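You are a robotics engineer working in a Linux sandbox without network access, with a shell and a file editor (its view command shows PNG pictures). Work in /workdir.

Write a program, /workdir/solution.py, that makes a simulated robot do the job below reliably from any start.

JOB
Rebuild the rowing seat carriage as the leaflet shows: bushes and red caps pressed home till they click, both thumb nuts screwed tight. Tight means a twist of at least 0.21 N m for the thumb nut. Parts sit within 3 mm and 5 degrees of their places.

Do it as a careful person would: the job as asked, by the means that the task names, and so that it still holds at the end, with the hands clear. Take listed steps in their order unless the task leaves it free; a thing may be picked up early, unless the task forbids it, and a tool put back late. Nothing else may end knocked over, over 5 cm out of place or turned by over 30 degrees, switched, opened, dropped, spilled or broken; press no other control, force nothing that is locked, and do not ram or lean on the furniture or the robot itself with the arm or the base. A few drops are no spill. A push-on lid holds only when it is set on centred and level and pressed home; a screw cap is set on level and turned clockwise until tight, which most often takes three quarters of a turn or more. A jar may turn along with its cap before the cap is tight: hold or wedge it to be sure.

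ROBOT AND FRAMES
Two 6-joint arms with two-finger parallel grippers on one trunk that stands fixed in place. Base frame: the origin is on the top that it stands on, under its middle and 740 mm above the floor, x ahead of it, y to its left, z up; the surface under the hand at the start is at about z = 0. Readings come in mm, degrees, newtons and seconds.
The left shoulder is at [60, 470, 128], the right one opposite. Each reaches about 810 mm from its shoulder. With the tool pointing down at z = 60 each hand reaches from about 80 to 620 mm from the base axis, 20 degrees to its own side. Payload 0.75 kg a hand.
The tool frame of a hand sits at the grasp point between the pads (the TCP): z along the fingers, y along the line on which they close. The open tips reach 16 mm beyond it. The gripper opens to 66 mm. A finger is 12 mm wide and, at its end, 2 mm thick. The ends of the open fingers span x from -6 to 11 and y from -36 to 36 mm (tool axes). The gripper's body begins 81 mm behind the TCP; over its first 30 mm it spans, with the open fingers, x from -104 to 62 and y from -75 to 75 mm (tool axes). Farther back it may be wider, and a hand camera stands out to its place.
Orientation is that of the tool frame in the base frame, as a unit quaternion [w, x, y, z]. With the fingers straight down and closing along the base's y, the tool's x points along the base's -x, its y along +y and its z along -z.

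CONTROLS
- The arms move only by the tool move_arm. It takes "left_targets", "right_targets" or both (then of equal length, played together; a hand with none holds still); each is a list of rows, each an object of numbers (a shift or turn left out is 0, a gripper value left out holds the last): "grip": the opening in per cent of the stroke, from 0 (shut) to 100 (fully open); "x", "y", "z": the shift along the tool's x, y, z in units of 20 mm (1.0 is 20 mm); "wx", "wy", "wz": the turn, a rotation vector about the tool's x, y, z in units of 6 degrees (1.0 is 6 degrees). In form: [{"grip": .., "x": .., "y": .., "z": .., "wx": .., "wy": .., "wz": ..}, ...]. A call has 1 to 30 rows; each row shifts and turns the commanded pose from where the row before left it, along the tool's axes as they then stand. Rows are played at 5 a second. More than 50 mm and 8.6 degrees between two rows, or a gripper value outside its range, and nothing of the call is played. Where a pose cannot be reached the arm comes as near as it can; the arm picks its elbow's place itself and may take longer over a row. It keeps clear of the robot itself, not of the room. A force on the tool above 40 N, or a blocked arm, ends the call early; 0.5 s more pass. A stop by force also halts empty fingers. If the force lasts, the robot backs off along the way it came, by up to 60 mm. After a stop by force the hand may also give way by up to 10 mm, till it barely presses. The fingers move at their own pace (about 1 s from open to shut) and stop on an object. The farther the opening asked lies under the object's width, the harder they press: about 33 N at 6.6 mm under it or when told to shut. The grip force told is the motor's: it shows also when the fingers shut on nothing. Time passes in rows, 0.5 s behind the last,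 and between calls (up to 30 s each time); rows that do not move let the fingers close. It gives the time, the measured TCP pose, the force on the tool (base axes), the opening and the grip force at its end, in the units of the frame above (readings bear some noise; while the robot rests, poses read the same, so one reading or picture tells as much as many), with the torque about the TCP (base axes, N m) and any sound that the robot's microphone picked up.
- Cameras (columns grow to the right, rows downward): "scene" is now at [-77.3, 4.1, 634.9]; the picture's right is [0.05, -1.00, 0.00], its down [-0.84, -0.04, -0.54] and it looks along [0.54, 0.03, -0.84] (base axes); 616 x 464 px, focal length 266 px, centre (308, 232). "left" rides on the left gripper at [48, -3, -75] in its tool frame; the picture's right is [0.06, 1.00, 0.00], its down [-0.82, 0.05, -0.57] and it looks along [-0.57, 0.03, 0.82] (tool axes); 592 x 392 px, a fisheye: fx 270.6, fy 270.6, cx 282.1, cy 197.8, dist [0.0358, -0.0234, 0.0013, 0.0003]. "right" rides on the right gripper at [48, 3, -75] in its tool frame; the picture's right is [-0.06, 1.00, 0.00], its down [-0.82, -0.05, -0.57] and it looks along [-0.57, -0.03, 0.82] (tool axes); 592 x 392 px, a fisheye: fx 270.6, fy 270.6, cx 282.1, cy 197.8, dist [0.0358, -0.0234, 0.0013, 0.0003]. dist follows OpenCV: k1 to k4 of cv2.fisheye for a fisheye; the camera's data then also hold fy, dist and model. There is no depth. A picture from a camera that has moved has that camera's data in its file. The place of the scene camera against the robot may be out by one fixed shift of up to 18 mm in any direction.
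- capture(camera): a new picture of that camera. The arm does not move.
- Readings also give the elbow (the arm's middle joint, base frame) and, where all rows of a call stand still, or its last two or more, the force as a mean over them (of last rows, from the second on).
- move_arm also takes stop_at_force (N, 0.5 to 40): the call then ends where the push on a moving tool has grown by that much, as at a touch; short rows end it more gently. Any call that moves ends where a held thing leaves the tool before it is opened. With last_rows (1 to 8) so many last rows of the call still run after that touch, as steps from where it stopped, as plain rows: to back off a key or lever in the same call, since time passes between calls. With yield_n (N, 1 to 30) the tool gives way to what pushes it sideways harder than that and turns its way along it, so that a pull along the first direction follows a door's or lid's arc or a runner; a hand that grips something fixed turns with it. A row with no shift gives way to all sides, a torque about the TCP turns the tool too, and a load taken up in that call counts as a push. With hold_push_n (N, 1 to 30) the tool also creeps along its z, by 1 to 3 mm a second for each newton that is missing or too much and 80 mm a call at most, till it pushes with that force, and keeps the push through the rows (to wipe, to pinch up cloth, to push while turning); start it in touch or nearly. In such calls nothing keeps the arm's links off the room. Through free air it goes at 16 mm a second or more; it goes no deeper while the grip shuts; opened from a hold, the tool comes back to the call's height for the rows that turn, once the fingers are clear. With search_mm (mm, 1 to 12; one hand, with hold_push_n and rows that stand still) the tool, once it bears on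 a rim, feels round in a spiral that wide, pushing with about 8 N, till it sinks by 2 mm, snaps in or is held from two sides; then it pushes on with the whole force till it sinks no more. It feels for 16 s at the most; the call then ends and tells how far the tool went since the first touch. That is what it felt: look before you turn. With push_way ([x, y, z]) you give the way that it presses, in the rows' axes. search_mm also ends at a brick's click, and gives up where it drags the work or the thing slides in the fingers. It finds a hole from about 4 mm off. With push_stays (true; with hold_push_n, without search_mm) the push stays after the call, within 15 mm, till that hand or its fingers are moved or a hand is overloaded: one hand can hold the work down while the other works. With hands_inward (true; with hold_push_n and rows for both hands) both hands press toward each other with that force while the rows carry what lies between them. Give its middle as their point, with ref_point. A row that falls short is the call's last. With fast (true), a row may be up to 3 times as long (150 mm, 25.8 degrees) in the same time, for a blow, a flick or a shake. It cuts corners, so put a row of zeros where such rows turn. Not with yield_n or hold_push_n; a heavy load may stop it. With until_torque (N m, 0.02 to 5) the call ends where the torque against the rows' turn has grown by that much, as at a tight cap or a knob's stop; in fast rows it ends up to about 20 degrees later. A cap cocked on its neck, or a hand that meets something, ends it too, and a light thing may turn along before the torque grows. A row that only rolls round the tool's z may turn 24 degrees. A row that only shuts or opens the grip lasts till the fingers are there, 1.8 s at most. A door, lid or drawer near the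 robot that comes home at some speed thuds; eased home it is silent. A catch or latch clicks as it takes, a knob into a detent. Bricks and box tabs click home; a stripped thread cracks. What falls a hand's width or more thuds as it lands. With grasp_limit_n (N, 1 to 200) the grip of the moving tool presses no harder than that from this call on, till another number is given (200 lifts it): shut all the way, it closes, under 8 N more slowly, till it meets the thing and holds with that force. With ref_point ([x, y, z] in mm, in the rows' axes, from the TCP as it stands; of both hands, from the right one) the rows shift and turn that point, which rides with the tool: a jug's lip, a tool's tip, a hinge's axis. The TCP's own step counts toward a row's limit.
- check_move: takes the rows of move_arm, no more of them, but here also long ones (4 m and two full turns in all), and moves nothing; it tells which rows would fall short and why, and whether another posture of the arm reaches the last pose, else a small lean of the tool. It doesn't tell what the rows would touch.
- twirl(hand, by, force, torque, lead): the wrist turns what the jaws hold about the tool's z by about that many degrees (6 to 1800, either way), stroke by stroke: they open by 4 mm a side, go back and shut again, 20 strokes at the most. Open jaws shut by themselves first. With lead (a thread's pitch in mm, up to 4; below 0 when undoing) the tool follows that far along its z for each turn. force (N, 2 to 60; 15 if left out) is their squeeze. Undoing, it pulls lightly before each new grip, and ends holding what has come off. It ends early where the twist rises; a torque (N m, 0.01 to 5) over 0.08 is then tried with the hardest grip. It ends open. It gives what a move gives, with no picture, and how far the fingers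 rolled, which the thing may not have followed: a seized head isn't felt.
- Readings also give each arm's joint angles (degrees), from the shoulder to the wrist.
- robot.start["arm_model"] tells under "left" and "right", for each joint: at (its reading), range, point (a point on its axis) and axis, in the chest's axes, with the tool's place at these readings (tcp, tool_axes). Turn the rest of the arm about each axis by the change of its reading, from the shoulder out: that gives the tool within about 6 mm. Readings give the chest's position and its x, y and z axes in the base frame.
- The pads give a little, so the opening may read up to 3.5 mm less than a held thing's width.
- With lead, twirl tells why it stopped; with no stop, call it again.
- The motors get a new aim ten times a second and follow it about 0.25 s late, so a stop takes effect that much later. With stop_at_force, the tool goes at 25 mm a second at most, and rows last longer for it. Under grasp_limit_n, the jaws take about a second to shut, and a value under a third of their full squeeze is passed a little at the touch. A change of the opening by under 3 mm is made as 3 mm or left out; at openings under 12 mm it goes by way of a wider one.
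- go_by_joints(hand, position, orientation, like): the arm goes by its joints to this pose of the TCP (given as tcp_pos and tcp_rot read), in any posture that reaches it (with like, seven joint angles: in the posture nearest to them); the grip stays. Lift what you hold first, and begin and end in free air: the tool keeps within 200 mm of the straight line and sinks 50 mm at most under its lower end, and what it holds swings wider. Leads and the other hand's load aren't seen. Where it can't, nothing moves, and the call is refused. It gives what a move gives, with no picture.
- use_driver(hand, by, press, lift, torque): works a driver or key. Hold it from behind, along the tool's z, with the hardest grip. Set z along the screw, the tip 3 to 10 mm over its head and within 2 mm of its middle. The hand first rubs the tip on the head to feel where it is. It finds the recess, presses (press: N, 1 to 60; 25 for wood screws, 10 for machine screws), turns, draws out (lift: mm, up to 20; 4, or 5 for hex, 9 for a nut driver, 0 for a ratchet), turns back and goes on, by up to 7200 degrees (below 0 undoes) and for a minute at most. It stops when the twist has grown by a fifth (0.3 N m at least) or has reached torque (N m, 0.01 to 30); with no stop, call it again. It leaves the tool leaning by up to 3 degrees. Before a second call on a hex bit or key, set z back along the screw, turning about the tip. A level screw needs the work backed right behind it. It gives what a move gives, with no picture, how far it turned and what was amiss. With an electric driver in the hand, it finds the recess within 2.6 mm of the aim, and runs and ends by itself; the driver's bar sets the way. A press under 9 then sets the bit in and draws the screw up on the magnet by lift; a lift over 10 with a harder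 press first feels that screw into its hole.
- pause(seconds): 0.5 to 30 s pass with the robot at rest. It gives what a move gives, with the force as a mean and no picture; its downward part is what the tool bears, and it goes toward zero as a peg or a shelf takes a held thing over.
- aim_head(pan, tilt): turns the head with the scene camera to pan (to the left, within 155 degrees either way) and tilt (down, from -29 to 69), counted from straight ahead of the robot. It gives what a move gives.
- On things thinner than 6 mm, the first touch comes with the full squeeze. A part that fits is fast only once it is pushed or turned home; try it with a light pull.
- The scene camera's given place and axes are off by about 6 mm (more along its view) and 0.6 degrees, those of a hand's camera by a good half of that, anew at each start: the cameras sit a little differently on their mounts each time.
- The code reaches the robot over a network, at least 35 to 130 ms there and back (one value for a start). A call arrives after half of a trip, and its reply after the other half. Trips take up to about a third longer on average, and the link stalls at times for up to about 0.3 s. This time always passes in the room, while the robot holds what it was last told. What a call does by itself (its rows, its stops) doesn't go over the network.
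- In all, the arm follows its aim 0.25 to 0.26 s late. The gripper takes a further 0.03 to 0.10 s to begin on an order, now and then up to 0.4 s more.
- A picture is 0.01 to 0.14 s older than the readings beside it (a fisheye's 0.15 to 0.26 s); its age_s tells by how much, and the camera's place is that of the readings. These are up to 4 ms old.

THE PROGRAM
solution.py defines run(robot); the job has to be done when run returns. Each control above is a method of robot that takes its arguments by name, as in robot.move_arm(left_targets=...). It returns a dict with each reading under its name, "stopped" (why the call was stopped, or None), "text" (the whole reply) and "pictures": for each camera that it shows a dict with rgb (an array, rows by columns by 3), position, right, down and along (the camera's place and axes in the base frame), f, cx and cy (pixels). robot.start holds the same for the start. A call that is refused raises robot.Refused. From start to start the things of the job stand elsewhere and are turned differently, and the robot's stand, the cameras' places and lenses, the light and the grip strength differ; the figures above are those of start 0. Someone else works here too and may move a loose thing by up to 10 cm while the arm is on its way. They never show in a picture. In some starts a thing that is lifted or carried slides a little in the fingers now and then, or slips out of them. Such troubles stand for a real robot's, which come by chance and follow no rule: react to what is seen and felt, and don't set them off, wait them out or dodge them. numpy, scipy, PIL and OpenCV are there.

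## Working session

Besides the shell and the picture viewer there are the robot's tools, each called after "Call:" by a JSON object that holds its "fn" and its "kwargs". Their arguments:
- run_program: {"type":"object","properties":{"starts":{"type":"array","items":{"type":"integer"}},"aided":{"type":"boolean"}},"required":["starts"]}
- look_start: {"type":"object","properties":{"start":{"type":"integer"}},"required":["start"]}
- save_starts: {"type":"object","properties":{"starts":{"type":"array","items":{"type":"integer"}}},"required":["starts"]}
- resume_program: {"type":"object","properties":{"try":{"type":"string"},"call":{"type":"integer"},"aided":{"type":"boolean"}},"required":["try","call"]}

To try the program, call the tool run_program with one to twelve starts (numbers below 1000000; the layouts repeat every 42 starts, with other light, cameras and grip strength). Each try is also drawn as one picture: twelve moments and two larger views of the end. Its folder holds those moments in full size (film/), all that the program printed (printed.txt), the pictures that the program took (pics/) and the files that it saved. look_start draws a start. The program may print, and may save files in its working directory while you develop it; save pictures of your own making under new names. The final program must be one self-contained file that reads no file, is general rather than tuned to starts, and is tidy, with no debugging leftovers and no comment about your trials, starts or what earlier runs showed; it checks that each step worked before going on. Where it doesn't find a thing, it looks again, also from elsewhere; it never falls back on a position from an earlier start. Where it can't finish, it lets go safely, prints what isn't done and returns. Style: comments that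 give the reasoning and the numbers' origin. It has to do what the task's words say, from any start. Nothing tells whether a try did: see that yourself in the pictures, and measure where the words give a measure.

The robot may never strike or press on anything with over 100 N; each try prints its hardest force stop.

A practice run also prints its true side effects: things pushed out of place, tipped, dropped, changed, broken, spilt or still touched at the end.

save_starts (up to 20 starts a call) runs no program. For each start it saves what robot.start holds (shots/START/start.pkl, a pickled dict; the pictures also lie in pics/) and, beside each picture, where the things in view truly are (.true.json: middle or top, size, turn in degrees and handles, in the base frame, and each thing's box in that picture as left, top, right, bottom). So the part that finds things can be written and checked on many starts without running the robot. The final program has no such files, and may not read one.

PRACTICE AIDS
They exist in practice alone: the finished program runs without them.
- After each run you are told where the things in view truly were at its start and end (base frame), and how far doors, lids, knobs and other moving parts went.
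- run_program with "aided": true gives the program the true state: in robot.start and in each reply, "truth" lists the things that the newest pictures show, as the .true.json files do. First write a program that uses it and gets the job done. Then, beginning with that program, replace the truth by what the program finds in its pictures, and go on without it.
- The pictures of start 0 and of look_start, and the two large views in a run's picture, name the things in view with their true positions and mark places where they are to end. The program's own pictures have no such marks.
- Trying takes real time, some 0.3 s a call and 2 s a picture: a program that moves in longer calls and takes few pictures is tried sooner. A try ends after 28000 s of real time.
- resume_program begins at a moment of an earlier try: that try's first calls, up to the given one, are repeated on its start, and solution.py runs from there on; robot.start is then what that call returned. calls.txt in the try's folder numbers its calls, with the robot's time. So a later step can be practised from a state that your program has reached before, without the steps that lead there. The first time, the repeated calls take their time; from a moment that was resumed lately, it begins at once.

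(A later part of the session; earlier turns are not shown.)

Call:
{"fn": "run_program", "kwargs": {"starts": [91,92,48,49,45,47,99,89,52,102,70,121], "aided": true}}

```text
start 91: the program ran to its end; ended at 99 s after 54 calls; force stops 0; side effects: none; picture: runs/034_start91/film.png
truly, at the start (base frame, mm): side plate middle [289.0, -448.0, 19.0], turned -57.0 degrees; spacer ring middle [376.0, 254.0, 4.0], turned -118.0 degrees; seat roller middle [221.0, 356.0, 25.0], turned -64.0 degrees; guide roller middle [98.0, 198.0, 11.0], turned -73.0 degrees; spacer sleeve middle [189.0, 252.0, 20.0], turned -159.0 degrees; spacer ring middle [195.0, -35.0, 4.0], turned 0.0 degrees; seat roller middle [448.0, -6.0, 25.0], turned -12.0 degrees; guide roller middle [618.0, 270.0, 11.0], turned -99.0 degrees; spacer sleeve middle [383.0, 99.0, 20.0], turned 140.0 degrees; bronze bush middle [398.0, 183.0, 8.0], turned 61.0 degrees; thumb nut middle [213.0, -138.0, 13.0], turned -22.0 degrees; push cap middle [241.0, -491.0, 8.0], turned -105.0 degrees; bronze bush middle [263.0, 204.0, 8.0], turned 30.0 degrees; thumb nut middle [119.0, -39.0, 13.0], turned 124.0 degrees; push cap middle [176.0, -302.0, 8.0], turned -108.0 degrees; carriage frame middle [317.0, -80.0, 55.0], turned -90.0 degrees
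truly, at the end (base frame, mm): side plate middle [288.0, -446.0, 19.0], turned -58.0 degrees; spacer ring middle [376.0, 254.0, 4.0], turned -118.0 degrees; seat roller middle [221.0, 356.0, 25.0], turned -64.0 degrees; guide roller middle [98.0, 198.0, 11.0], turned -73.0 degrees; spacer sleeve middle [189.0, 252.0, 20.0], turned -159.0 degrees; spacer ring middle [195.0, -35.0, 4.0], turned 0.0 degrees; seat roller middle [448.0, -6.0, 25.0], turned -12.0 degrees; guide roller middle [618.0, 270.0, 11.0], turned -99.0 degrees; spacer sleeve middle [383.0, 99.0, 20.0], turned 140.0 degrees; bronze bush middle [398.0, 183.0, 8.0], turned 61.0 degrees; thumb nut middle [213.0, -138.0, 13.0], turned -22.0 degrees; push cap middle [239.0, -492.0, 8.0], turned -105.0 degrees; bronze bush middle [263.0, 204.0, 8.0], turned 30.0 degrees; thumb nut middle [119.0, -39.0, 13.0], turned 124.0 degrees; push cap middle [176.0, -302.0, 8.0], turned -108.0 degrees; yellow plate middle [405.0, 472.0, 59.0], turned 93.0 degrees

start 92: the program ran to its end; ended at 104 s after 58 calls; force stops 0; side effects: none; picture: runs/034_start92/film.png
truly, at the start (base frame, mm): side plate middle [491.0, -429.0, 20.0], turned 23.0 degrees; spacer ring middle [352.0, 226.0, 4.0], turned 110.0 degrees; seat roller middle [474.0, -97.0, 25.0], turned 7.0 degrees; guide roller middle [393.0, 158.0, 11.0], turned -64.0 degrees; spacer sleeve middle [322.0, 39.0, 20.0], turned -17.0 degrees; spacer ring middle [466.0, 70.0, 4.0], turned 65.0 degrees; seat roller middle [103.0, 107.0, 25.0], turned 121.0 degrees; guide roller middle [421.0, 262.0, 11.0], turned 144.0 degrees; spacer sleeve middle [426.0, -42.0, 20.0], turned 111.0 degrees; bronze bush middle [329.0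, 88.0, 8.0], turned -101.0 degrees; thumb nut middle [457.0, -165.0, 13.0], turned 147.0 degrees; push cap middle [199.0, -234.0, 8.0], turned -157.0 degrees; bronze bush middle [620.0, 216.0, 8.0], turned 19.0 degrees; thumb nut middle [336.0, -267.0, 13.0], turned 168.0 degrees; push cap middle [366.0, -422.0, 8.0], turned -16.0 degrees; carriage frame middle [317.0, -80.0, 55.0], turned -90.0 degrees
truly, at the end (base frame, mm): side plate middle [495.0, -425.0, 20.0], turned 23.0 degrees; spacer ring middle [352.0, 226.0, 4.0], turned 110.0 degrees; seat roller middle [474.0, -97.0, 25.0], turned 7.0 degrees; guide roller middle [393.0, 158.0, 11.0], turned -64.0 degrees; spacer sleeve middle [322.0, 39.0, 20.0], turned -17.0 degrees; spacer ring middle [466.0, 70.0, 4.0], turned 65.0 degrees; seat roller middle [103.0, 107.0, 25.0], turned 121.0 degrees; guide roller middle [421.0, 262.0, 11.0], turned 144.0 degrees; spacer sleeve middle [426.0, -42.0, 20.0], turned 111.0 degrees; bronze bush middle [329.0, 88.0, 8.0], turned -101.0 degrees; thumb nut middle [457.0, -165.0, 13.0], turned 147.0 degrees; push cap middle [199.0, -234.0, 8.0], turned -157.0 degrees; bronze bush middle [620.0, 216.0, 8.0], turned 19.0 degrees; thumb nut middle [336.0, -267.0, 13.0], turned 168.0 degrees; push cap middle [366.0, -422.0, 8.0], turned -16.0 degrees; yellow plate middle [405.0, 472.0, 59.0], turned 93.0 degrees

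start 48: the program ran to its end; ended at 101 s after 55 calls; force stops 0; side effects: none; picture: runs/034_start48/film.png
truly, at the start (base frame, mm): side plate middle [243.0, -409.0, 11.0], turned -38.0 degrees; spacer ring middle [340.0, 131.0, 4.0], turned -140.0 degrees; seat roller middle [471.0, 89.0, 25.0], turned -143.0 degrees; guide roller middle [183.0, 69.0, 11.0], turned 130.0 degrees; spacer sleeve middle [224.0, 163.0, 20.0], turned -54.0 degrees; spacer ring middle [281.0, 259.0, 4.0], turned 120.0 degrees; seat roller middle [449.0, -33.0, 25.0], turned -159.0 degrees; guide roller middle [331.0, 316.0, 11.0], turned 77.0 degrees; spacer sleeve middle [176.0, 170.0, 20.0], turned 140.0 degrees; bronze bush middle [573.0, 252.0, 8.0], turned -6.0 degrees; thumb nut middle [313.0, 74.0, 13.0], turned 48.0 degrees; push cap middle [238.0, -222.0, 8.0], turned 76.0 degrees; bronze bush middle [480.0, 199.0, 8.0], turned -168.0 degrees; thumb nut middle [145.0, -110.0, 13.0], turned -117.0 degrees; push cap middle [428.0, -167.0, 8.0], turned 46.0 degrees; carriage frame middle [317.0, -80.0, 55.0], turned -90.0 degrees
truly, at the end (base frame, mm): side plate middle [245.0, -403.0, 11.0], turned -40.0 degrees; spacer ring middle [340.0, 131.0, 4.0], turned -140.0 degrees; seat roller middle [471.0, 89.0, 25.0], turned -143.0 degrees; guide roller middle [183.0, 69.0, 11.0], turned 130.0 degrees; spacer sleeve middle [224.0, 163.0, 20.0], turned -54.0 degrees; spacer ring middle [281.0, 259.0, 4.0], turned 120.0 degrees; seat roller middle [449.0, -33.0, 25.0], turned -159.0 degrees; guide roller middle [331.0, 316.0, 11.0], turned 77.0 degrees; spacer sleeve middle [176.0, 170.0, 20.0], turned 140.0 degrees; bronze bush middle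 [573.0, 252.0, 8.0], turned -6.0 degrees; thumb nut middle [313.0, 74.0, 13.0], turned 48.0 degrees; push cap middle [238.0, -222.0, 8.0], turned 76.0 degrees; bronze bush middle [480.0, 199.0, 8.0], turned -168.0 degrees; thumb nut middle [145.0, -110.0, 13.0], turned -117.0 degrees; push cap middle [428.0, -167.0, 8.0], turned 46.0 degrees; yellow plate middle [405.0, 472.0, 59.0], turned 93.0 degrees

start 49: the program ran to its end; ended at 79 s after 43 calls; force stops 0; side effects: none; picture: runs/034_start49/film.png
truly, at the start (base frame, mm): side plate middle [289.0, -448.0, 19.0], turned -57.0 degrees; spacer ring middle [376.0, 254.0, 4.0], turned -118.0 degrees; seat roller middle [221.0, 356.0, 25.0], turned -64.0 degrees; guide roller middle [98.0, 198.0, 11.0], turned -73.0 degrees; spacer sleeve middle [189.0, 252.0, 20.0], turned -159.0 degrees; spacer ring middle [195.0, -35.0, 4.0], turned 0.0 degrees; seat roller middle [448.0, -6.0, 25.0], turned -12.0 degrees; guide roller middle [618.0, 270.0, 11.0], turned -99.0 degrees; spacer sleeve middle [383.0, 99.0, 20.0], turned 140.0 degrees; bronze bush middle [398.0, 183.0, 8.0], turned 61.0 degrees; thumb nut middle [213.0, -138.0, 13.0], turned -22.0 degrees; push cap middle [241.0, -491.0, 8.0], turned -105.0 degrees; bronze bush middle [263.0, 204.0, 8.0], turned 30.0 degrees; thumb nut middle [119.0, -39.0, 13.0], turned 124.0 degrees; push cap middle [176.0, -302.0, 8.0], turned -108.0 degrees; carriage frame middle [317.0, -80.0, 55.0], turned -90.0 degrees
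truly, at the end (base frame, mm): side plate middle [291.0, -387.0, 11.0], turned -54.0 degrees; spacer ring middle [376.0, 254.0, 4.0], turned -118.0 degrees; seat roller middle [221.0, 356.0, 25.0], turned -64.0 degrees; guide roller middle [98.0, 198.0, 11.0], turned -73.0 degrees; spacer sleeve middle [189.0, 252.0, 20.0], turned -159.0 degrees; spacer ring middle [195.0, -35.0, 4.0], turned 0.0 degrees; seat roller middle [448.0, -6.0, 25.0], turned -12.0 degrees; guide roller middle [618.0, 270.0, 11.0], turned -99.0 degrees; spacer sleeve middle [383.0, 99.0, 20.0], turned 140.0 degrees; bronze bush middle [398.0, 183.0, 8.0], turned 61.0 degrees; thumb nut middle [213.0, -138.0, 13.0], turned -22.0 degrees; push cap middle [236.0, -494.0, 8.0], turned -103.0 degrees; bronze bush middle [263.0, 204.0, 8.0], turned 30.0 degrees; thumb nut middle [119.0, -39.0, 13.0], turned 124.0 degrees; push cap middle [176.0, -302.0, 8.0], turned -108.0 degrees; yellow plate middle [405.0, 472.0, 59.0], turned 93.0 degrees

start 45: the program ran to its end; ended at 106 s after 57 calls; force stops 0; side effects: none; picture: runs/034_start45/film.png
truly, at the start (base frame, mm): side plate middle [430.0, -360.0, 25.0], turned 103.0 degrees; spacer ring middle [332.0, 90.0, 4.0], turned 57.0 degrees; seat roller middle [393.0, 114.0, 25.0], turned -64.0 degrees; guide roller middle [191.0, 200.0, 11.0], turned -174.0 degrees; spacer sleeve middle [335.0, 186.0, 20.0], turned 0.0 degrees; spacer ring middle [153.0, -43.0, 4.0], turned 11.0 degrees; seat roller middle [273.0, 318.0, 25.0], turned 44.0 degrees; guide roller middle [248.0, 249.0, 11.0], turned -97.0 degrees; spacer sleeve middle [382.0, 207.0, 20.0], turned -113.0 degrees; bronze bush middle [486.0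, -87.0, 8.0], turned 4.0 degrees; thumb nut middle [221.0, -464.0, 13.0], turned 75.0 degrees; push cap middle [296.0, -442.0, 8.0], turned -35.0 degrees; bronze bush middle [442.0, -37.0, 8.0], turned 76.0 degrees; thumb nut middle [175.0, -215.0, 13.0], turned -71.0 degrees; push cap middle [428.0, -158.0, 8.0], turned -80.0 degrees; carriage frame middle [317.0, -80.0, 55.0], turned -90.0 degrees
truly, at the end (base frame, mm): side plate middle [435.0, -357.0, 25.0], turned 103.0 degrees; spacer ring middle [332.0, 90.0, 4.0], turned 57.0 degrees; seat roller middle [393.0, 114.0, 25.0], turned -64.0 degrees; guide roller middle [191.0, 200.0, 11.0], turned -174.0 degrees; spacer sleeve middle [335.0, 186.0, 20.0], turned 0.0 degrees; spacer ring middle [153.0, -43.0, 4.0], turned 11.0 degrees; seat roller middle [273.0, 318.0, 25.0], turned 44.0 degrees; guide roller middle [248.0, 249.0, 11.0], turned -97.0 degrees; spacer sleeve middle [382.0, 207.0, 20.0], turned -113.0 degrees; bronze bush middle [486.0, -87.0, 8.0], turned 4.0 degrees; thumb nut middle [221.0, -464.0, 13.0], turned 75.0 degrees; push cap middle [296.0, -442.0, 8.0], turned -35.0 degrees; bronze bush middle [442.0, -37.0, 8.0], turned 76.0 degrees; thumb nut middle [175.0, -215.0, 13.0], turned -71.0 degrees; push cap middle [428.0, -158.0, 8.0], turned -80.0 degrees; yellow plate middle [405.0, 472.0, 59.0], turned 93.0 degrees

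start 47: the program ran to its end; ended at 97 s after 54 calls; force stops 0; side effects: none; picture: runs/034_start47/film.png
truly, at the start (base frame, mm): side plate middle [365.0, -420.0, 22.0], turned -67.0 degrees; spacer ring middle [134.0, 281.0, 4.0], turned 164.0 degrees; seat roller middle [403.0, 265.0, 25.0], turned -153.0 degrees; guide roller middle [406.0, 191.0, 11.0], turned -45.0 degrees; spacer sleeve middle [472.0, -81.0, 20.0], turned -13.0 degrees; spacer ring middle [137.0, 24.0, 4.0], turned -143.0 degrees; seat roller middle [405.0, 102.0, 25.0], turned -41.0 degrees; guide roller middle [64.0, 219.0, 11.0], turned 139.0 degrees; spacer sleeve middle [424.0, 32.0, 20.0], turned -175.0 degrees; bronze bush middle [257.0, 347.0, 8.0], turned 84.0 degrees; thumb nut middle [470.0, 11.0, 13.0], turned -34.0 degrees; push cap middle [559.0, -343.0, 8.0], turned -96.0 degrees; bronze bush middle [495.0, 317.0, 8.0], turned 1.0 degrees; thumb nut middle [473.0, -128.0, 13.0], turned 50.0 degrees; push cap middle [120.0, -296.0, 8.0], turned -5.0 degrees; carriage frame middle [317.0, -80.0, 55.0], turned -90.0 degrees
truly, at the end (base frame, mm): side plate middle [369.0, -421.0, 22.0], turned -68.0 degrees; spacer ring middle [134.0, 281.0, 4.0], turned 164.0 degrees; seat roller middle [403.0, 265.0, 25.0], turned -153.0 degrees; guide roller middle [406.0, 191.0, 11.0], turned -45.0 degrees; spacer sleeve middle [472.0, -81.0, 20.0], turned -13.0 degrees; spacer ring middle [137.0, 24.0, 4.0], turned -143.0 degrees; seat roller middle [405.0, 102.0, 25.0], turned -41.0 degrees; guide roller middle [64.0, 219.0, 11.0], turned 139.0 degrees; spacer sleeve middle [424.0, 32.0, 20.0], turned -175.0 degrees; bronze bush middle [257.0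, 347.0, 8.0], turned 84.0 degrees; thumb nut middle [470.0, 11.0, 13.0], turned -34.0 degrees; push cap middle [559.0, -343.0, 8.0], turned -96.0 degrees; bronze bush middle [495.0, 317.0, 8.0], turned 1.0 degrees; thumb nut middle [473.0, -128.0, 13.0], turned 50.0 degrees; push cap middle [120.0, -296.0, 8.0], turned -5.0 degrees; yellow plate middle [405.0, 472.0, 59.0], turned 93.0 degrees

start 99: the program ran to its end; ended at 105 s after 59 calls; force stops 0; side effects: none; picture: runs/034_start99/film.png
truly, at the start (base frame, mm): side plate middle [447.0, -487.0, 20.0], turned 30.0 degrees; spacer ring middle [448.0, 144.0, 4.0], turned 105.0 degrees; seat roller middle [296.0, 46.0, 25.0], turned 65.0 degrees; guide roller middle [417.0, 192.0, 11.0], turned 96.0 degrees; spacer sleeve middle [152.0, 181.0, 20.0], turned -145.0 degrees; spacer ring middle [342.0, 219.0, 4.0], turned 73.0 degrees; seat roller middle [315.0, -300.0, 25.0], turned -162.0 degrees; guide roller middle [53.0, 114.0, 11.0], turned 101.0 degrees; spacer sleeve middle [165.0, 131.0, 20.0], turned -83.0 degrees; bronze bush middle [313.0, 156.0, 8.0], turned 25.0 degrees; thumb nut middle [151.0, -114.0, 13.0], turned -99.0 degrees; push cap middle [267.0, -406.0, 8.0], turned 23.0 degrees; bronze bush middle [438.0, -14.0, 8.0], turned -120.0 degrees; thumb nut middle [144.0, -371.0, 13.0], turned -60.0 degrees; push cap middle [208.0, -451.0, 8.0], turned -84.0 degrees; carriage frame middle [317.0, -130.0, 55.0], turned -90.0 degrees
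truly, at the end (base frame, mm): side plate middle [450.0, -487.0, 20.0], turned 31.0 degrees; spacer ring middle [448.0, 144.0, 4.0], turned 105.0 degrees; seat roller middle [296.0, 46.0, 25.0], turned 65.0 degrees; guide roller middle [417.0, 192.0, 11.0], turned 96.0 degrees; spacer sleeve middle [152.0, 181.0, 20.0], turned -145.0 degrees; spacer ring middle [342.0, 219.0, 4.0], turned 73.0 degrees; seat roller middle [315.0, -300.0, 25.0], turned -162.0 degrees; guide roller middle [53.0, 114.0, 11.0], turned 101.0 degrees; spacer sleeve middle [165.0, 131.0, 20.0], turned -83.0 degrees; bronze bush middle [313.0, 156.0, 8.0], turned 25.0 degrees; thumb nut middle [151.0, -114.0, 13.0], turned -99.0 degrees; push cap middle [267.0, -406.0, 8.0], turned 23.0 degrees; bronze bush middle [438.0, -14.0, 8.0], turned -120.0 degrees; thumb nut middle [144.0, -371.0, 13.0], turned -60.0 degrees; push cap middle [208.0, -451.0, 8.0], turned -84.0 degrees; dumbbell bar middle [255.0, 680.0, 92.0], turned -90.0 degrees

start 89: the program ran to its end; ended at 98 s after 54 calls; force stops 0; side effects: none; picture: runs/034_start89/film.png
truly, at the start (base frame, mm): side plate middle [365.0, -420.0, 22.0], turned -67.0 degrees; spacer ring middle [133.0, 281.0, 4.0], turned 164.0 degrees; seat roller middle [403.0, 265.0, 25.0], turned -153.0 degrees; guide roller middle [406.0, 191.0, 11.0], turned -45.0 degrees; spacer sleeve middle [472.0, -81.0, 20.0], turned -13.0 degrees; spacer ring middle [137.0, 24.0, 4.0], turned -143.0 degrees; seat roller middle [405.0, 102.0, 25.0], turned -41.0 degrees; guide roller middle [64.0, 219.0, 11.0], turned 139.0 degrees; spacer sleeve middle [424.0, 32.0, 20.0], turned -175.0 degrees; bronze bush middle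 [257.0, 347.0, 8.0], turned 84.0 degrees; thumb nut middle [470.0, 12.0, 13.0], turned -34.0 degrees; push cap middle [560.0, -343.0, 8.0], turned -96.0 degrees; bronze bush middle [495.0, 317.0, 8.0], turned 1.0 degrees; thumb nut middle [473.0, -128.0, 13.0], turned 50.0 degrees; push cap middle [120.0, -296.0, 8.0], turned -5.0 degrees; carriage frame middle [317.0, -80.0, 55.0], turned -90.0 degrees
truly, at the end (base frame, mm): side plate middle [371.0, -419.0, 22.0], turned -67.0 degrees; spacer ring middle [133.0, 281.0, 4.0], turned 164.0 degrees; seat roller middle [403.0, 265.0, 25.0], turned -153.0 degrees; guide roller middle [406.0, 191.0, 11.0], turned -45.0 degrees; spacer sleeve middle [472.0, -81.0, 20.0], turned -13.0 degrees; spacer ring middle [137.0, 24.0, 4.0], turned -143.0 degrees; seat roller middle [405.0, 102.0, 25.0], turned -41.0 degrees; guide roller middle [64.0, 219.0, 11.0], turned 139.0 degrees; spacer sleeve middle [424.0, 32.0, 20.0], turned -175.0 degrees; bronze bush middle [257.0, 347.0, 8.0], turned 84.0 degrees; thumb nut middle [470.0, 12.0, 13.0], turned -34.0 degrees; push cap middle [560.0, -343.0, 8.0], turned -96.0 degrees; bronze bush middle [495.0, 317.0, 8.0], turned 1.0 degrees; thumb nut middle [473.0, -128.0, 13.0], turned 50.0 degrees; push cap middle [120.0, -296.0, 8.0], turned -5.0 degrees; yellow plate middle [405.0, 472.0, 59.0], turned 93.0 degrees

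start 52: the program ran to its end; ended at 86 s after 44 calls; force stops 0; side effects: none; picture: runs/034_start52/film.png
truly, at the start (base frame, mm): side plate middle [400.0, -451.0, 24.0], turned 105.0 degrees; spacer ring middle [139.0, -96.0, 4.0], turned 152.0 degrees; seat roller middle [169.0, -292.0, 25.0], turned 152.0 degrees; guide roller middle [474.0, 220.0, 11.0], turned 10.0 degrees; spacer sleeve middle [162.0, 282.0, 20.0], turned 94.0 degrees; spacer ring middle [386.0, 136.0, 4.0], turned 171.0 degrees; seat roller middle [443.0, -19.0, 25.0], turned 166.0 degrees; guide roller middle [133.0, 15.0, 11.0], turned 97.0 degrees; spacer sleeve middle [302.0, 247.0, 20.0], turned 50.0 degrees; bronze bush middle [188.0, -57.0, 8.0], turned 89.0 degrees; thumb nut middle [102.0, -343.0, 13.0], turned -148.0 degrees; push cap middle [252.0, -330.0, 8.0], turned -56.0 degrees; bronze bush middle [620.0, 162.0, 8.0], turned 11.0 degrees; thumb nut middle [447.0, -166.0, 13.0], turned 178.0 degrees; push cap middle [171.0, -356.0, 8.0], turned 4.0 degrees; carriage frame middle [317.0, -130.0, 55.0], turned -90.0 degrees
truly, at the end (base frame, mm): side plate middle [325.0, -465.0, 18.0], turned 104.0 degrees; spacer ring middle [139.0, -96.0, 4.0], turned 152.0 degrees; seat roller middle [169.0, -292.0, 25.0], turned 152.0 degrees; guide roller middle [474.0, 220.0, 11.0], turned 10.0 degrees; spacer sleeve middle [162.0, 282.0, 20.0], turned 94.0 degrees; spacer ring middle [386.0, 136.0, 4.0], turned 171.0 degrees; seat roller middle [443.0, -19.0, 25.0], turned 166.0 degrees; guide roller middle [133.0, 15.0, 11.0], turned 97.0 degrees; spacer sleeve middle [302.0, 247.0, 20.0], turned 50.0 degrees; bronze bush middle [188.0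, -57.0, 8.0], turned 89.0 degrees; thumb nut middle [102.0, -343.0, 13.0], turned -148.0 degrees; push cap middle [252.0, -330.0, 8.0], turned -56.0 degrees; bronze bush middle [620.0, 162.0, 8.0], turned 11.0 degrees; thumb nut middle [447.0, -166.0, 13.0], turned 178.0 degrees; push cap middle [171.0, -356.0, 8.0], turned 4.0 degrees; dumbbell bar middle [255.0, 680.0, 92.0], turned -90.0 degrees

start 102: the program ran to its end; ended at 96 s after 51 calls; force stops 0; side effects: none; picture: runs/034_start102/film.png
truly, at the start (base frame, mm): side plate middle [442.0, -330.0, 25.0], turned -88.0 degrees; spacer ring middle [126.0, 159.0, 4.0], turned 32.0 degrees; seat roller middle [331.0, 264.0, 25.0], turned -13.0 degrees; guide roller middle [284.0, 71.0, 11.0], turned 22.0 degrees; spacer sleeve middle [491.0, 196.0, 20.0], turned 85.0 degrees; spacer ring middle [457.0, 58.0, 4.0], turned -37.0 degrees; seat roller middle [155.0, -61.0, 25.0], turned 66.0 degrees; guide roller middle [458.0, -70.0, 11.0], turned -50.0 degrees; spacer sleeve middle [412.0, 245.0, 20.0], turned 106.0 degrees; bronze bush middle [562.0, 208.0, 8.0], turned 150.0 degrees; thumb nut middle [271.0, -457.0, 13.0], turned 99.0 degrees; push cap middle [417.0, -192.0, 8.0], turned -113.0 degrees; bronze bush middle [415.0, 118.0, 8.0], turned -148.0 degrees; thumb nut middle [190.0, -255.0, 13.0], turned 96.0 degrees; push cap middle [490.0, -138.0, 8.0], turned 165.0 degrees; carriage frame middle [317.0, -80.0, 55.0], turned -90.0 degrees
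truly, at the end (base frame, mm): side plate middle [447.0, -330.0, 25.0], turned -88.0 degrees; spacer ring middle [126.0, 159.0, 4.0], turned 32.0 degrees; seat roller middle [331.0, 264.0, 25.0], turned -13.0 degrees; guide roller middle [284.0, 71.0, 11.0], turned 22.0 degrees; spacer sleeve middle [491.0, 196.0, 20.0], turned 85.0 degrees; spacer ring middle [457.0, 58.0, 4.0], turned -37.0 degrees; seat roller middle [155.0, -61.0, 25.0], turned 66.0 degrees; guide roller middle [458.0, -70.0, 11.0], turned -50.0 degrees; spacer sleeve middle [412.0, 245.0, 20.0], turned 106.0 degrees; bronze bush middle [562.0, 208.0, 8.0], turned 150.0 degrees; thumb nut middle [271.0, -457.0, 13.0], turned 99.0 degrees; push cap middle [417.0, -192.0, 8.0], turned -113.0 degrees; bronze bush middle [415.0, 118.0, 8.0], turned -148.0 degrees; thumb nut middle [190.0, -255.0, 13.0], turned 96.0 degrees; push cap middle [490.0, -138.0, 8.0], turned 165.0 degrees; yellow plate middle [405.0, 472.0, 59.0], turned 93.0 degrees

start 70: the program ran to its end; ended at 100 s after 52 calls; force stops 0; side effects: none; picture: runs/034_start70/film.png
truly, at the start (base frame, mm): side plate middle [442.0, -330.0, 25.0], turned -88.0 degrees; spacer ring middle [585.0, 254.0, 4.0], turned -13.0 degrees; seat roller middle [335.0, 109.0, 25.0], turned -138.0 degrees; guide roller middle [437.0, 47.0, 11.0], turned -97.0 degrees; spacer sleeve middle [487.0, -40.0, 20.0], turned 127.0 degrees; spacer ring middle [181.0, 73.0, 4.0], turned -6.0 degrees; seat roller middle [400.0, 222.0, 25.0], turned 35.0 degrees; guide roller middle [204.0, 198.0, 11.0], turned -20.0 degrees; spacer sleeve middle [492.0, 151.0, 20.0], turned -180.0 degrees; bronze bush middle [473.0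, -161.0, 8.0], turned 101.0 degrees; thumb nut middle [431.0, -109.0, 13.0], turned -129.0 degrees; push cap middle [272.0, -370.0, 8.0], turned 84.0 degrees; bronze bush middle [537.0, -326.0, 8.0], turned -172.0 degrees; thumb nut middle [174.0, -294.0, 13.0], turned 8.0 degrees; push cap middle [152.0, -149.0, 8.0], turned -94.0 degrees; carriage frame middle [317.0, -80.0, 55.0], turned -90.0 degrees
truly, at the end (base frame, mm): side plate middle [446.0, -330.0, 25.0], turned -88.0 degrees; spacer ring middle [585.0, 254.0, 4.0], turned -13.0 degrees; seat roller middle [335.0, 109.0, 25.0], turned -138.0 degrees; guide roller middle [437.0, 47.0, 11.0], turned -97.0 degrees; spacer sleeve middle [487.0, -40.0, 20.0], turned 127.0 degrees; spacer ring middle [181.0, 73.0, 4.0], turned -6.0 degrees; seat roller middle [400.0, 222.0, 25.0], turned 35.0 degrees; guide roller middle [204.0, 198.0, 11.0], turned -20.0 degrees; spacer sleeve middle [492.0, 151.0, 20.0], turned -180.0 degrees; bronze bush middle [473.0, -161.0, 8.0], turned 101.0 degrees; thumb nut middle [431.0, -109.0, 13.0], turned -129.0 degrees; push cap middle [272.0, -370.0, 8.0], turned 84.0 degrees; bronze bush middle [537.0, -326.0, 8.0], turned -172.0 degrees; thumb nut middle [174.0, -294.0, 13.0], turned 8.0 degrees; push cap middle [152.0, -149.0, 8.0], turned -94.0 degrees; yellow plate middle [405.0, 472.0, 59.0], turned 93.0 degrees

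start 121: the program ran to its end; ended at 72 s after 39 calls; force stops 0; side effects: rw side is still touched; picture: runs/034_start121/film.png
truly, at the start (base frame, mm): side plate middle [393.0, -396.0, 24.0], turned -157.0 degrees; spacer ring middle [494.0, 265.0, 4.0], turned -142.0 degrees; seat roller middle [101.0, 107.0, 25.0], turned 172.0 degrees; guide roller middle [354.0, 143.0, 11.0], turned 137.0 degrees; spacer sleeve middle [414.0, 223.0, 20.0], turned -22.0 degrees; spacer ring middle [266.0, 349.0, 4.0], turned 7.0 degrees; seat roller middle [427.0, -69.0, 25.0], turned -111.0 degrees; guide roller middle [359.0, 206.0, 11.0], turned -153.0 degrees; spacer sleeve middle [349.0, 258.0, 20.0], turned 59.0 degrees; bronze bush middle [343.0, 51.0, 8.0], turned 12.0 degrees; thumb nut middle [326.0, -254.0, 13.0], turned 84.0 degrees; push cap middle [223.0, -119.0, 8.0], turned -119.0 degrees; bronze bush middle [459.0, 103.0, 8.0], turned 128.0 degrees; thumb nut middle [160.0, -363.0, 13.0], turned -66.0 degrees; push cap middle [458.0, -195.0, 8.0], turned 22.0 degrees; carriage frame middle [317.0, -80.0, 55.0], turned -90.0 degrees
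truly, at the end (base frame, mm): side plate middle [341.0, -411.0, 22.0], turned -161.0 degrees; spacer ring middle [494.0, 265.0, 4.0], turned -142.0 degrees; seat roller middle [101.0, 107.0, 25.0], turned 172.0 degrees; guide roller middle [354.0, 143.0, 11.0], turned 137.0 degrees; spacer sleeve middle [414.0, 223.0, 20.0], turned -22.0 degrees; spacer ring middle [266.0, 349.0, 4.0], turned 7.0 degrees; seat roller middle [427.0, -69.0, 25.0], turned -111.0 degrees; guide roller middle [359.0, 206.0, 11.0], turned -153.0 degrees; spacer sleeve middle [349.0, 258.0, 20.0], turned 59.0 degrees; bronze bush middle [343.0, 51.0, 8.0], turned 12.0 degrees; thumb nut middle [326.0, -254.0, 13.0], turned 84.0 degrees; push cap middle [223.0, -119.0, 8.0], turned -119.0 degrees; bronze bush middle [459.0, 103.0, 8.0], turned 128.0 degrees; thumb nut middle [160.0, -363.0, 13.0], turned -66.0 degrees; push cap middle [458.0, -195.0, 8.0], turned 22.0 degrees; yellow plate middle [405.0, 472.0, 59.0], turned 93.0 degrees
CRASH
```

```bash
cd /workdir; for d in runs/034_*; do echo "== $d"; grep -E " near|  plate| reach|TROUBLE|load side|lifted|Error|File" $d/notes.txt | cut -c1-150; done
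```

```text
== runs/034_start102
[20 p8 t42]    plate 0.90 [ 440.7 -331.9   24.7] [ 2.1 -0.6 57.3] 2.28
[22 p9 t46]    near 0.87 [-0.8 -1.3  1.5 -1.  -2.4 -0.1] [0.85, 0.87, 0.86, 0.84, 0.85, 0.87, 0.86]
[24 p10 t49]    near 0.87 [-0.8 -1.3  1.5 -1.  -2.4 -0.1] [0.71, 0.73, 0.72, 0.75, 0.73, 0.74, 0.71]
[26 p10 t53]    reach [-0.3 -0.4 -0.7] [-0.4 -1.   0.1] [1.1, -0.9, 0.3] 
[28 p10 t56]    lifted [0. 0. 0.] 3.40 [0.9, -0.2, -4.6]
[29 p11 t56]    load side plate 0.88 [ 2.7 56.7 23.7] [  0.1   1.1 -57.3] 3.40
[30 p11 t61]    reach [-3.4  0.1 -4.8] [-0.  -0.3  0. ] [0.8, -0.3, 2.2] stopp
[37 p13 t71]    plate 0.90 [ 443.7 -332.3   24.5] [ 2.3 -0.4 57.3] 2.27
[39 p14 t75]    near 0.81 [-0.8 -1.3  1.5 -0.7 -2.7 -0.2] [0.81, 0.81, 0.79, 0.81, 0.81, 0.8, 0.79]
[41 p15 t77]    near 0.81 [-0.8 -1.3  1.5 -0.7 -2.7 -0.2] [0.69, 0.69, 0.7, 0.7, 0.69, 0.74, 0.7]
[43 p15 t82]    reach [-0.3 -1.2  0.1] [-0.6 -1.2 -0.1] [0.1, -0.4, 1.6] 
[45 p15 t85]    lifted [0. 0. 0.] 3.40 [0.6, 0.3, -4.3]
[46 p16 t85]    load side plate 0.86 [ 2.9 56.6 23. ] [ -0.2   1.5 -57.3] 3.40
[47 p16 t90]    reach [-2.8 -0.4 -4.8] [-0.3 -0.3 -0.1] [0.8, 0.0, 0.0] 
== runs/034_start121
[20 p8 t42]    plate 0.91 [ 392.  -395.    20.8] [-0.4 -8.2 56.7] -66.04
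[22 p9 t45]    near 0.49 [-5.2 12.6  2.1 -5.3 -4.  -2.5] [0.49, 0.0, 0.18, 0.0, 0.4, 0.0, 0.0]
[24 p10 t47]    near 0.49 [-5.2 12.6  2.1 -5.3 -4.  -2.5] [0.0, 0.0, 0.0, 0.42, 0.0, 0.0, 0.0]
[24 p10 t47] TROUBLE the side plate is no longer where it was
[28 p12 t53]    plate 0.87 [ 335.8 -402.4   18.2] [-5.8 -2.1 57. ] -68.97
[30 p13 t56]    near 0.81 [ 0.3  0.6  2.  -0.7  0.2 -0.2] [0.8, 0.78, 0.81, 0.79, 0.8, 0.77, 0.8]
[32 p14 t58]    near 0.82 [ 0.4  0.7  1.  -0.7  0.5  0.1] [0.8, 0.82, 0.8, 0.81, 0.81, 0.81, 0.81]
[34 p14 t64]    reach [ 0.6 -1.3 -0.5] [-1.4 -1.3 -0.4] [0.4, 0.1, 1.8] 
[36 p14 t66] TROUBLE stopped in row 6 (right hand): the held thing left the tool; the commanded pose is now the measured one
[39 p14 t72]    reach [-2.4  0.5 -3. ] [ 0.7 -0.8  0.1] [0.9, -0.3, 1.9] 
  File "solution.py", line 2448, in _run
  File "solution.py", line 2009, in pick_plate
  File "solution.py", line 1494, in withdraw
  File "solution.py", line 2440, in run
  File "solution.py", line 2451, in _run
  File "solution.py", line 1754, in put_back
  File "solution.py", line 1472, in reach
  File "solution.py", line 1697, in check_load
== runs/034_start45
[20 p8 t43]    plate 0.72 [ 439.4 -358.2   24.3] [ 2.7 -0.  57.2] -166.41
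[24 p10 t50]    plate 0.99 [ 437.9 -357.6   25.2] [ 0.4  0.3 57.3] -166.52
[26 p11 t52]    near 0.96 [-0.1  0.4  0.9 -0.1 -0.3 -0.1] [0.96, 0.96, 0.96, 0.96, 0.95, 0.94, 0.95]
[28 p12 t54]    near 0.96 [-0.1  0.4  0.9 -0.1 -0.3 -0.1] [0.95, 0.95, 0.95, 0.95, 0.95, 0.95, 0.95]
[30 p12 t59]    reach [ 0.7 -0.3  0. ] [-0.5 -1.3 -0.1] [0.8, -0.8, 0.6] 
[32 p12 t62]    lifted [0. 0. 0.] 3.70 [0.1, -0.2, -3.5]
[33 p13 t62]    load side plate 0.90 [  2.5 -57.4  23. ] [ -0.   -0.1 -57.3] 3.70
[35 p13 t68]    reach [-1.6 -0.9 -3.7] [ 0.3 -0.7  0.1] [-1.3, 0.2, 2.3] stopp
[42 p15 t79]    plate 0.74 [ 444.  -356.5   25.3] [ 2.8  0.9 57.2] -166.60
[44 p16 t83]    near 0.99 [-3.  -0.4  0.8  1.  -2.9  0.2] [0.99, 0.9, 0.91, 0.97, 0.84, 0.97, 0.99]
[46 p17 t85]    near 0.99 [-3.  -0.4  0.8  1.  -2.9  0.2] [0.97, 0.97, 0.97, 0.96, 0.97, 0.97, 0.97]
[48 p17 t91]    reach [1.3 0.2 0.3] [-0.2 -1.6 -0.1] [0.4, 1.0, 0.6] 
[50 p17 t94]    lifted [0. 0. 0.] 3.70 [0.2, 0.4, -4.1]
[51 p18 t94]    load side plate 0.85 [  1.7 -57.5  23.2] [ -0.6   0.2 -57.3] 3.70
[52 p18 t98]    reach [-1.4 -1.8 -3.5] [-0.6 -1.1 -0.2] [-1.1, 0.2, 1.8] stopp
== runs/034_start47
[20 p8 t41]    plate 0.91 [ 367.5 -415.5   21.5] [ 0.1 -3.8 57.2] 22.66
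[22 p9 t45]    near 0.83 [-0.1 -4.5  1.5  1.9 -0.6  0.1] [0.83, 0.83, 0.79, 0.81, 0.82, 0.83, 0.82]
[24 p10 t47]    near 0.83 [-0.1 -4.5  1.5  1.9 -0.6  0.1] [0.77, 0.77, 0.77, 0.79, 0.78, 0.78, 0.77]
[27 p10 t54]    reach [1.5 0.2 1.1] [ 0.  -1.5  0.2] [0.7, 0.6, 1.4] 
[29 p10 t56]    lifted [0. 0. 0.] 3.60 [-0.1, 0.3, -4.9]
[30 p11 t56]    load side plate 0.83 [  3.1 -57.   23.1] [  0.5  -1.  -57.3] 3.60
[31 p11 t61]    reach [-3.1 -0.3 -4.1] [-0.4 -0.7  0.1] [-0.5, -0.9, 0.5] stopp
[38 p13 t70]    plate 0.84 [ 369.4 -416.    21.1] [-0.4 -4.1 57.2] 22.58
[40 p14 t74]    near 0.80 [ 0.3 -4.8  2.   1.8 -0.2  0. ] [0.78, 0.78, 0.78, 0.77, 0.78, 0.78, 0.8]
[42 p15 t76]    near 0.80 [ 0.3 -4.8  2.   1.8 -0.2  0. ] [0.77, 0.78, 0.78, 0.78, 0.77, 0.77, 0.76]
[45 p15 t83]    reach [-0.7  0.3 -0.7] [-0.1 -1.2  0.1] [1.3, 0.2, 1.4] 
[47 p15 t86]    lifted [0. 0. 0.] 3.60 [-0.3, 0.0, -3.9]
[48 p16 t86]    load side plate 0.86 [  4.  -57.   23.9] [  0.6  -1.1 -57.3] 3.60
[49 p16 t90]    reach [-3.4 -0.2 -4.5] [-0.6 -0.7 -0.1] [0.9, 1.1, 0.8] stopp
== runs/034_start48
[20 p8 t42]    plate 0.97 [ 249.1 -408.6   11. ] [-0.6  1.3 57.3] 51.85
[22 p9 t46]    near 0.85 [ 0.1 -0.3  0.9  1.   0.6  0.1] [0.84, 0.85, 0.85, 0.85, 0.85, 0.85, 0.85]
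[24 p10 t48]    near 0.85 [ 0.1 -0.3  0.9  1.   0.6  0.1] [0.79, 0.76, 0.8, 0.8, 0.79, 0.74, 0.76]
[26 p10 t54]    reach [-0.5  0.2 -0.9] [ 1.3 -0.8  0.3] [0.4, 1.0, 2.2] 
[28 p10 t57]    lifted [189.3  60.9   0. ] 3.60 [-0.6, -0.2, -4.7]
[29 p11 t57]    load side plate 0.70 [  3.5 -56.8  23.6] [ -0.6  -1.  -57.3] 3.60
[31 p11 t61]    reach [ -2.6  -4.2 -43.9] [-1.   0.3  0.9] [3.3, 2.4, -3.2] stopp
[32 p11 t64]    reach [-2.9 -5.5 -4.3] [-1.1 -0.2  0.9] [-0.4, 0.6, 1.5] stopp
[39 p13 t74]    plate 0.97 [ 250.4 -403.1   11. ] [-0.7  1.3 57.3] 50.59
[41 p14 t78]    near 0.82 [ 0.5 -0.4  0.9  0.9  0.7  0. ] [0.81, 0.81, 0.82, 0.81, 0.81, 0.68, 0.8]
[43 p15 t80]    near 0.82 [ 0.5 -0.4  0.9  0.9  0.7  0. ] [0.77, 0.77, 0.77, 0.78, 0.79, 0.77, 0.78]
[45 p15 t85]    reach [0.3 1.1 0.6] [ 1.7 -1.   0.2] [-0.1, 0.3, 1.2] 
[47 p15 t88]    lifted [191.1  66.4   0. ] 3.60 [0.8, 0.5, -4.9]
[48 p16 t88]    load side plate 0.78 [  3.9 -56.8  22.3] [ -0.7  -1.  -57.3] 3.60
[50 p16 t94]    reach [-0.  -0.1 -4.8] [ 0.4 -0.8  0.6] [-0.7, -0.7, 2.8] stopp
== runs/034_start49
[20 p8 t41]    plate 0.85 [ 291.8 -449.6   18.7] [ 8.6  6.5 56.3] 32.71
[22 p9 t45]    near 0.85 [ 0.7  1.1  0.3  1.9 -2.   0.3] [0.85, 0.66, 0.71, 0.68, 0.68, 0.68, 0.79]
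[24 p10 t48]    near 0.85 [ 0.7  1.1  0.3  1.9 -2.   0.3] [0.82, 0.56, 0.56, 0.67, 0.55, 0.57, 0.62]
[26 p10 t52]    reach [-0.6 -0.1 -0.1] [ 1.2 -1.  -0.1] [0.3, 0.7, 1.3] 
[28 p10 t55]    lifted [0. 0. 0.] 3.50 [0.5, 0.0, -4.3]
[29 p11 t55]    load side plate 0.73 [  2.8 -56.8  22.5] [ -0.8  -0.8 -57.3] 3.50
[30 p11 t59]    reach [-0.3 -1.  -5.2] [ 0.9 -0.5 -0. ] [-0.7, 0.2, 4.3] stopp
[37 p13 t69]    plate 0.85 [ 291.2 -448.9   18.8] [ 8.7  6.1 56.3] 32.70
[39 p14 t73]    near 0.07 [ 3.4  0.1  0.2 -1.2  0.9 -0.1] [0.0, 0.07, 0.0, 0.06, 0.06, 0.03, 0.0]
[41 p15 t75]    near 0.07 [ 3.4  0.1  0.2 -1.2  0.9 -0.1] [0.06, 0.05, 0.0, 0.07, 0.07, 0.05, 0.05]
[41 p15 t75] TROUBLE the side plate is no longer where it was
== runs/034_start52
[20 p8 t44]    plate 0.82 [ 407.5 -447.8   21.9] [ 0.  -5.4 57. ] -165.27
[22 p9 t49]    near 0.04 [ 0.2  0.2 -0.1 -0.1 -0.1 -0. ] [0.04, 0.0, 0.03, 0.0, 0.0, 0.0, 0.0]
[24 p10 t51]    near 0.17 [-3.3  1.2  9.7  0.8 -2.7  0.7] [0.16, 0.0, 0.16, 0.17, 0.14, 0.08, 0.08]
[24 p10 t51] TROUBLE the side plate is no longer where it was
[28 p12 t58]    plate 0.95 [ 332.3 -462.7   17.7] [-6.3 -1.5 56.9] -165.14
[30 p13 t62]    near 1.00 [-0.8 -2.1  1.2  0.4 -0.2  0.2] [1.0, 0.8, 1.0, 1.0, 1.0, 1.0, 1.0]
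[32 p14 t65]    near 1.00 [-0.8 -2.1  1.2  0.4 -0.2  0.2] [0.93, 0.93, 0.94, 0.94, 0.93, 0.93, 0.94]
[34 p14 t70]    reach [-0.5  1.3 -0.2] [ 0.8 -1.4  0.3] [0.7, -0.7, 1.4] 
[36 p14 t73]    lifted [0. 0. 0.] 3.60 [0.5, 1.0, -5.4]
[37 p15 t73]    load side plate 0.85 [ 4.5 56.8 23.7] [ -0.3   1.  -57.3] 3.60
[39 p15 t78]    reach [-1.2  1.8 -3.8] [ 0.  -1.1  0.1] [0.5, -0.3, -0.7] stopp
== runs/034_start70
[20 p8 t44]    plate 0.88 [ 443.7 -327.1   24. ] [ 1.5 -0.6 57.3] 1.91
[22 p9 t48]    near 0.87 [-0.6  0.6  2.4 -0.8 -1.7 -0.1] [0.86, 0.87, 0.86, 0.83, 0.86, 0.86, 0.86]
[24 p10 t50]    near 0.87 [-0.6  0.6  2.4 -0.8 -1.7 -0.1] [0.76, 0.76, 0.76, 0.77, 0.77, 0.76, 0.74]
[26 p10 t55]    reach [0.2 0.  0.3] [-0.1 -1.4  0. ] [-0.6, -1.0, 1.0] 
[28 p10 t58]    lifted [0. 0. 0.] 3.70 [0.4, -0.9, -3.7]
[29 p11 t58]    load side plate 0.87 [ 2.1 56.8 23.2] [ -0.4   1.  -57.3] 3.70
[30 p11 t63]    reach [-2.6 -0.6 -5.4] [-0.  -0.8  0.1] [0.8, 0.3, 1.3] stopp
[37 p13 t74]    plate 0.90 [ 445.7 -326.9   24.1] [ 1.4 -0.6 57.3] 1.80
[39 p14 t78]    near 0.86 [-1.2  0.7  2.7 -1.  -1.8 -0.2] [0.85, 0.83, 0.85, 0.86, 0.85, 0.81, 0.85]
[41 p15 t80]    near 0.86 [-1.2  0.7  2.7 -1.  -1.8 -0.2] [0.78, 0.85, 0.85, 0.83, 0.85, 0.84, 0.83]
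[43 p15 t85]    reach [-1.3 -1.  -0.9] [-0.3 -1.1  0.3] [0.1, -0.1, 1.0] 
[45 p15 t88]    lifted [0. 0. 0.] 3.70 [1.0, -0.2, -4.6]
[46 p16 t88]    load side plate 0.85 [ 3.  56.7 25.1] [ -0.5   1.  -57.3] 3.70
[47 p16 t93]    reach [-3.1 -0.2 -6.3] [-0.1 -0.5  0. ] [0.2, -0.1, 0.4] stopp
== runs/034_start89
[21 p8 t43]    plate 0.86 [ 364.6 -418.    19.7] [-0.2 -4.2 57.1] 22.24
[23 p9 t47]    near 0.76 [ 0.8  0.2  2.7  1.7 -0.3  0.2] [0.75, 0.75, 0.75, 0.75, 0.75, 0.75, 0.76]
[25 p10 t49]    near 0.79 [ 0.7 -0.1  2.6  1.7 -0.2  0.3] [0.79, 0.79, 0.79, 0.79, 0.78, 0.78, 0.78]
[27 p10 t55]    reach [-1.7  0.1 -1.3] [ 0.5 -0.9  0. ] [0.8, 0.5, 1.6] 
[29 p10 t57]    lifted [0. 0. 0.] 3.50 [0.1, 0.8, -4.4]
[30 p11 t57]    load side plate 0.69 [  2.1 -56.7  23.8] [ -0.1  -1.  -57.3] 3.50
[31 p11 t62]    reach [-2.1  0.  -6.3] [ 0.  -0.9  0. ] [-1.2, 0.2, 1.8] stopp
[38 p13 t71]    plate 0.90 [ 367.3 -418.2   18.9] [ 1.1 -4.  57.1] 22.51
[40 p14 t75]    near 0.78 [ 0.7  0.4  3.8  2.  -1.8  0. ] [0.78, 0.78, 0.75, 0.75, 0.76, 0.75, 0.72]
[42 p15 t78]    near 0.80 [ 0.8  0.5  2.8  1.  -0.6  0.1] [0.8, 0.78, 0.8, 0.8, 0.8, 0.8, 0.8]
[44 p15 t83]    reach [-2.2  1.3 -2.4] [ 0.4 -0.6 -0.1] [0.3, 0.3, 1.5] 
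[46 p15 t86]    lifted [0. 0. 0.] 3.50 [-0.4, 0.0, -4.7]
[47 p16 t86]    load side plate 0.85 [  3.4 -56.7  23.5] [ -0.5  -0.7 -57.3] 3.50
[48 p16 t90]    reach [-2.2  1.  -6.9] [-0.2 -0.5 -0.2] [-1.2, 0.2, 2.2] stopp
[49 p16 t91]    reach [-3.7  0.3 -6.5] [-0.2 -0.2 -0. ] [0.2, -0.2, 2.1] stopp
== runs/034_start91
[20 p8 t42]    plate 0.85 [ 293.3 -449.7   18.8] [ 6.9  6.5 56.5] 32.79
[22 p9 t46]    near 0.87 [ 0.3 -0.2 -0.1  2.3 -0.5  0.4] [0.8, 0.87, 0.87, 0.84, 0.87, 0.87, 0.81]
[24 p10 t48]    near 0.89 [ 0.6  0.2 -0.3  2.  -0.3  0.5] [0.85, 0.89, 0.89, 0.89, 0.88, 0.89, 0.86]
[26 p10 t54]    reach [-0.4  0.8 -0.6] [ 1.4 -0.8  0.3] [0.7, 0.4, 1.4] 
[28 p10 t56]    lifted [0. 0. 0.] 3.50 [0.1, 0.2, -4.2]
[29 p11 t56]    load side plate 0.81 [  3.1 -57.1  23.7] [ -0.8  -0.8 -57.3] 3.50
[31 p11 t62]    reach [-0.7  0.3 -5.5] [ 0.1 -0.6  0.2] [-1.3, -0.5, 3.9] stopp
[38 p13 t72]    plate 0.87 [ 293.1 -449.1   18.7] [ 6.4  6.4 56.6] 32.54
[40 p14 t76]    near 0.87 [-0.5 -0.7 -0.1  2.1  0.2  0.4] [0.87, 0.85, 0.85, 0.87, 0.85, 0.85, 0.85]
[42 p15 t78]    near 0.87 [-0.5 -0.7 -0.1  2.1  0.2  0.4] [0.82, 0.86, 0.86, 0.86, 0.86, 0.86, 0.81]
[44 p15 t83]    reach [-1.2  0.3 -0.1] [ 1.  -0.9  0.3] [0.7, -0.5, 1.0] 
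[46 p15 t86]    lifted [0. 0. 0.] 3.50 [-1.2, 0.4, -4.6]
[47 p16 t86]    load side plate 0.74 [  3.8 -57.   23.8] [ -0.7  -0.9 -57.3] 3.50
[49 p16 t91]    reach [-1.1 -0.8 -5.4] [ 0.2 -0.7  0.3] [-1.2, -0.2, 2.9] stopp
== runs/034_start92
[20 p8 t42]    plate 0.72 [ 488.3 -437.    14.7] [ 1.3 -5.3 57. ] 113.57
[22 p9 t45]    near 0.80 [ 1.1  1.7  2.9  2.4  1.9 -0.3] [0.56, 0.54, 0.8, 0.62, 0.54, 0.55, 0.76]
[24 p10 t47]    near 0.80 [ 1.1  1.7  2.9  2.4  1.9 -0.3] [0.51, 0.6, 0.75, 0.74, 0.55, 0.5, 0.45]
[26 p10 t52]    reach [2.5 0.3 1.4] [-1.2 -1.8  0.1] [1.1, 0.3, 2.4] 
[28 p10 t56]    lifted [0. 0. 0.] 3.60 [0.7, -0.2, -4.5]
[29 p11 t56]    load side plate 0.76 [  0.  -56.9  22. ] [  1.4  -0.7 -57.3] 3.60
[30 p11 t60]    reach [-2.4 -1.3 -4.3] [-0.6 -0.9 -0.2] [0.8, -0.2, 1.9] stopp
[37 p13 t70]    plate 0.68 [ 493.  -434.4   15. ] [ 1.  -5.6 57. ] 113.42
[41 p15 t77]    plate 0.83 [ 492.2 -435.8   18.2] [ 3.2 -8.4 56.6] 112.78
[43 p16 t80]    near 0.73 [ 1.3  1.4 -0.8  0.4 -0.2  0.4] [0.7, 0.71, 0.72, 0.69, 0.73, 0.72, 0.6]
[45 p17 t82]    near 0.77 [ 1.5  1.1 -0.  -1.1 -0.8 -0.2] [0.69, 0.69, 0.77, 0.69, 0.7, 0.67, 0.67]
[48 p17 t89]    reach [-0.5 -0.2 -1.3] [-1.1 -1.3 -0.1] [0.5, -0.1, 0.2] 
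[50 p17 t91]    lifted [0. 0. 0.] 3.60 [0.3, 0.0, -4.7]
[51 p18 t91]    load side plate 0.66 [  2.9 -56.9  22.8] [  0.8   0.3 -57.3] 3.60
[53 p18 t97]    reach [ 0.3 -1.7 -5.5] [ 0.1 -1.1 -0.1] [-0.6, 0.3, -0.3] stopp
== runs/034_start99
[20 p8 t44]    plate 0.82 [ 444.5 -488.1   18.2] [-3.6 -3.2 57.1] 120.01
[22 p9 t46]    near 0.65 [ 1.9  1.3 -2.1  0.2  1.9  0.3] [0.65, 0.65, 0.65, 0.65, 0.64, 0.65, 0.64]
[24 p10 t49]    near 0.71 [2.9 1.1 0.2 2.  1.6 0.3] [0.65, 0.71, 0.65, 0.67, 0.64, 0.67, 0.64]
[26 p10 t54]    reach [ 0.7 -1.3 -2.3] [-1.3 -1.6 -0.1] [-0.9, 0.5, 3.1] stopp
[28 p10 t57]    lifted [0. 0. 0.] 3.50 [0.8, 0.8, -4.9]
[29 p11 t57]    load side plate 0.70 [  3.1 -57.1  24.6] [  1.    0.7 -57.3] 3.50
[32 p11 t63]    reach [-1.1 -0.9 -7.1] [ 0.1 -0.7 -0.2] [-0.9, 0.5, 3.1] stopp
[39 p13 t73]    plate 0.59 [ 447.4 -489.1   18.4] [-2.4 -3.2 57.2] 120.55
[43 p15 t80]    plate 0.94 [ 449.  -487.5   19.6] [-0.3 -5.5 57. ] 120.31
[45 p16 t83]    near 0.83 [-0.1  0.5  1.  -0.2 -0.4  0.4] [0.83, 0.83, 0.82, 0.83, 0.82, 0.83, 0.82]
[47 p17 t85]    near 0.83 [-0.1  0.5  1.  -0.2 -0.4  0.4] [0.8, 0.79, 0.8, 0.82, 0.8, 0.79, 0.78]
[49 p17 t90]    reach [-1.  -0.9  0.4] [-1.3 -1.4  0.1] [-0.1, 0.4, 1.6] 
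[51 p17 t93]    lifted [0. 0. 0.] 3.50 [-0.1, -0.1, -4.3]
[52 p18 t93]    load side plate 0.71 [  3.5 -56.9  22.2] [ -0.   -0.2 -57.3] 3.50
[54 p18 t99]    reach [-0.6 -2.2 -3.9] [-0.  -1.1 -0.1] [0.0, 0.7, 0.2] stopp
```

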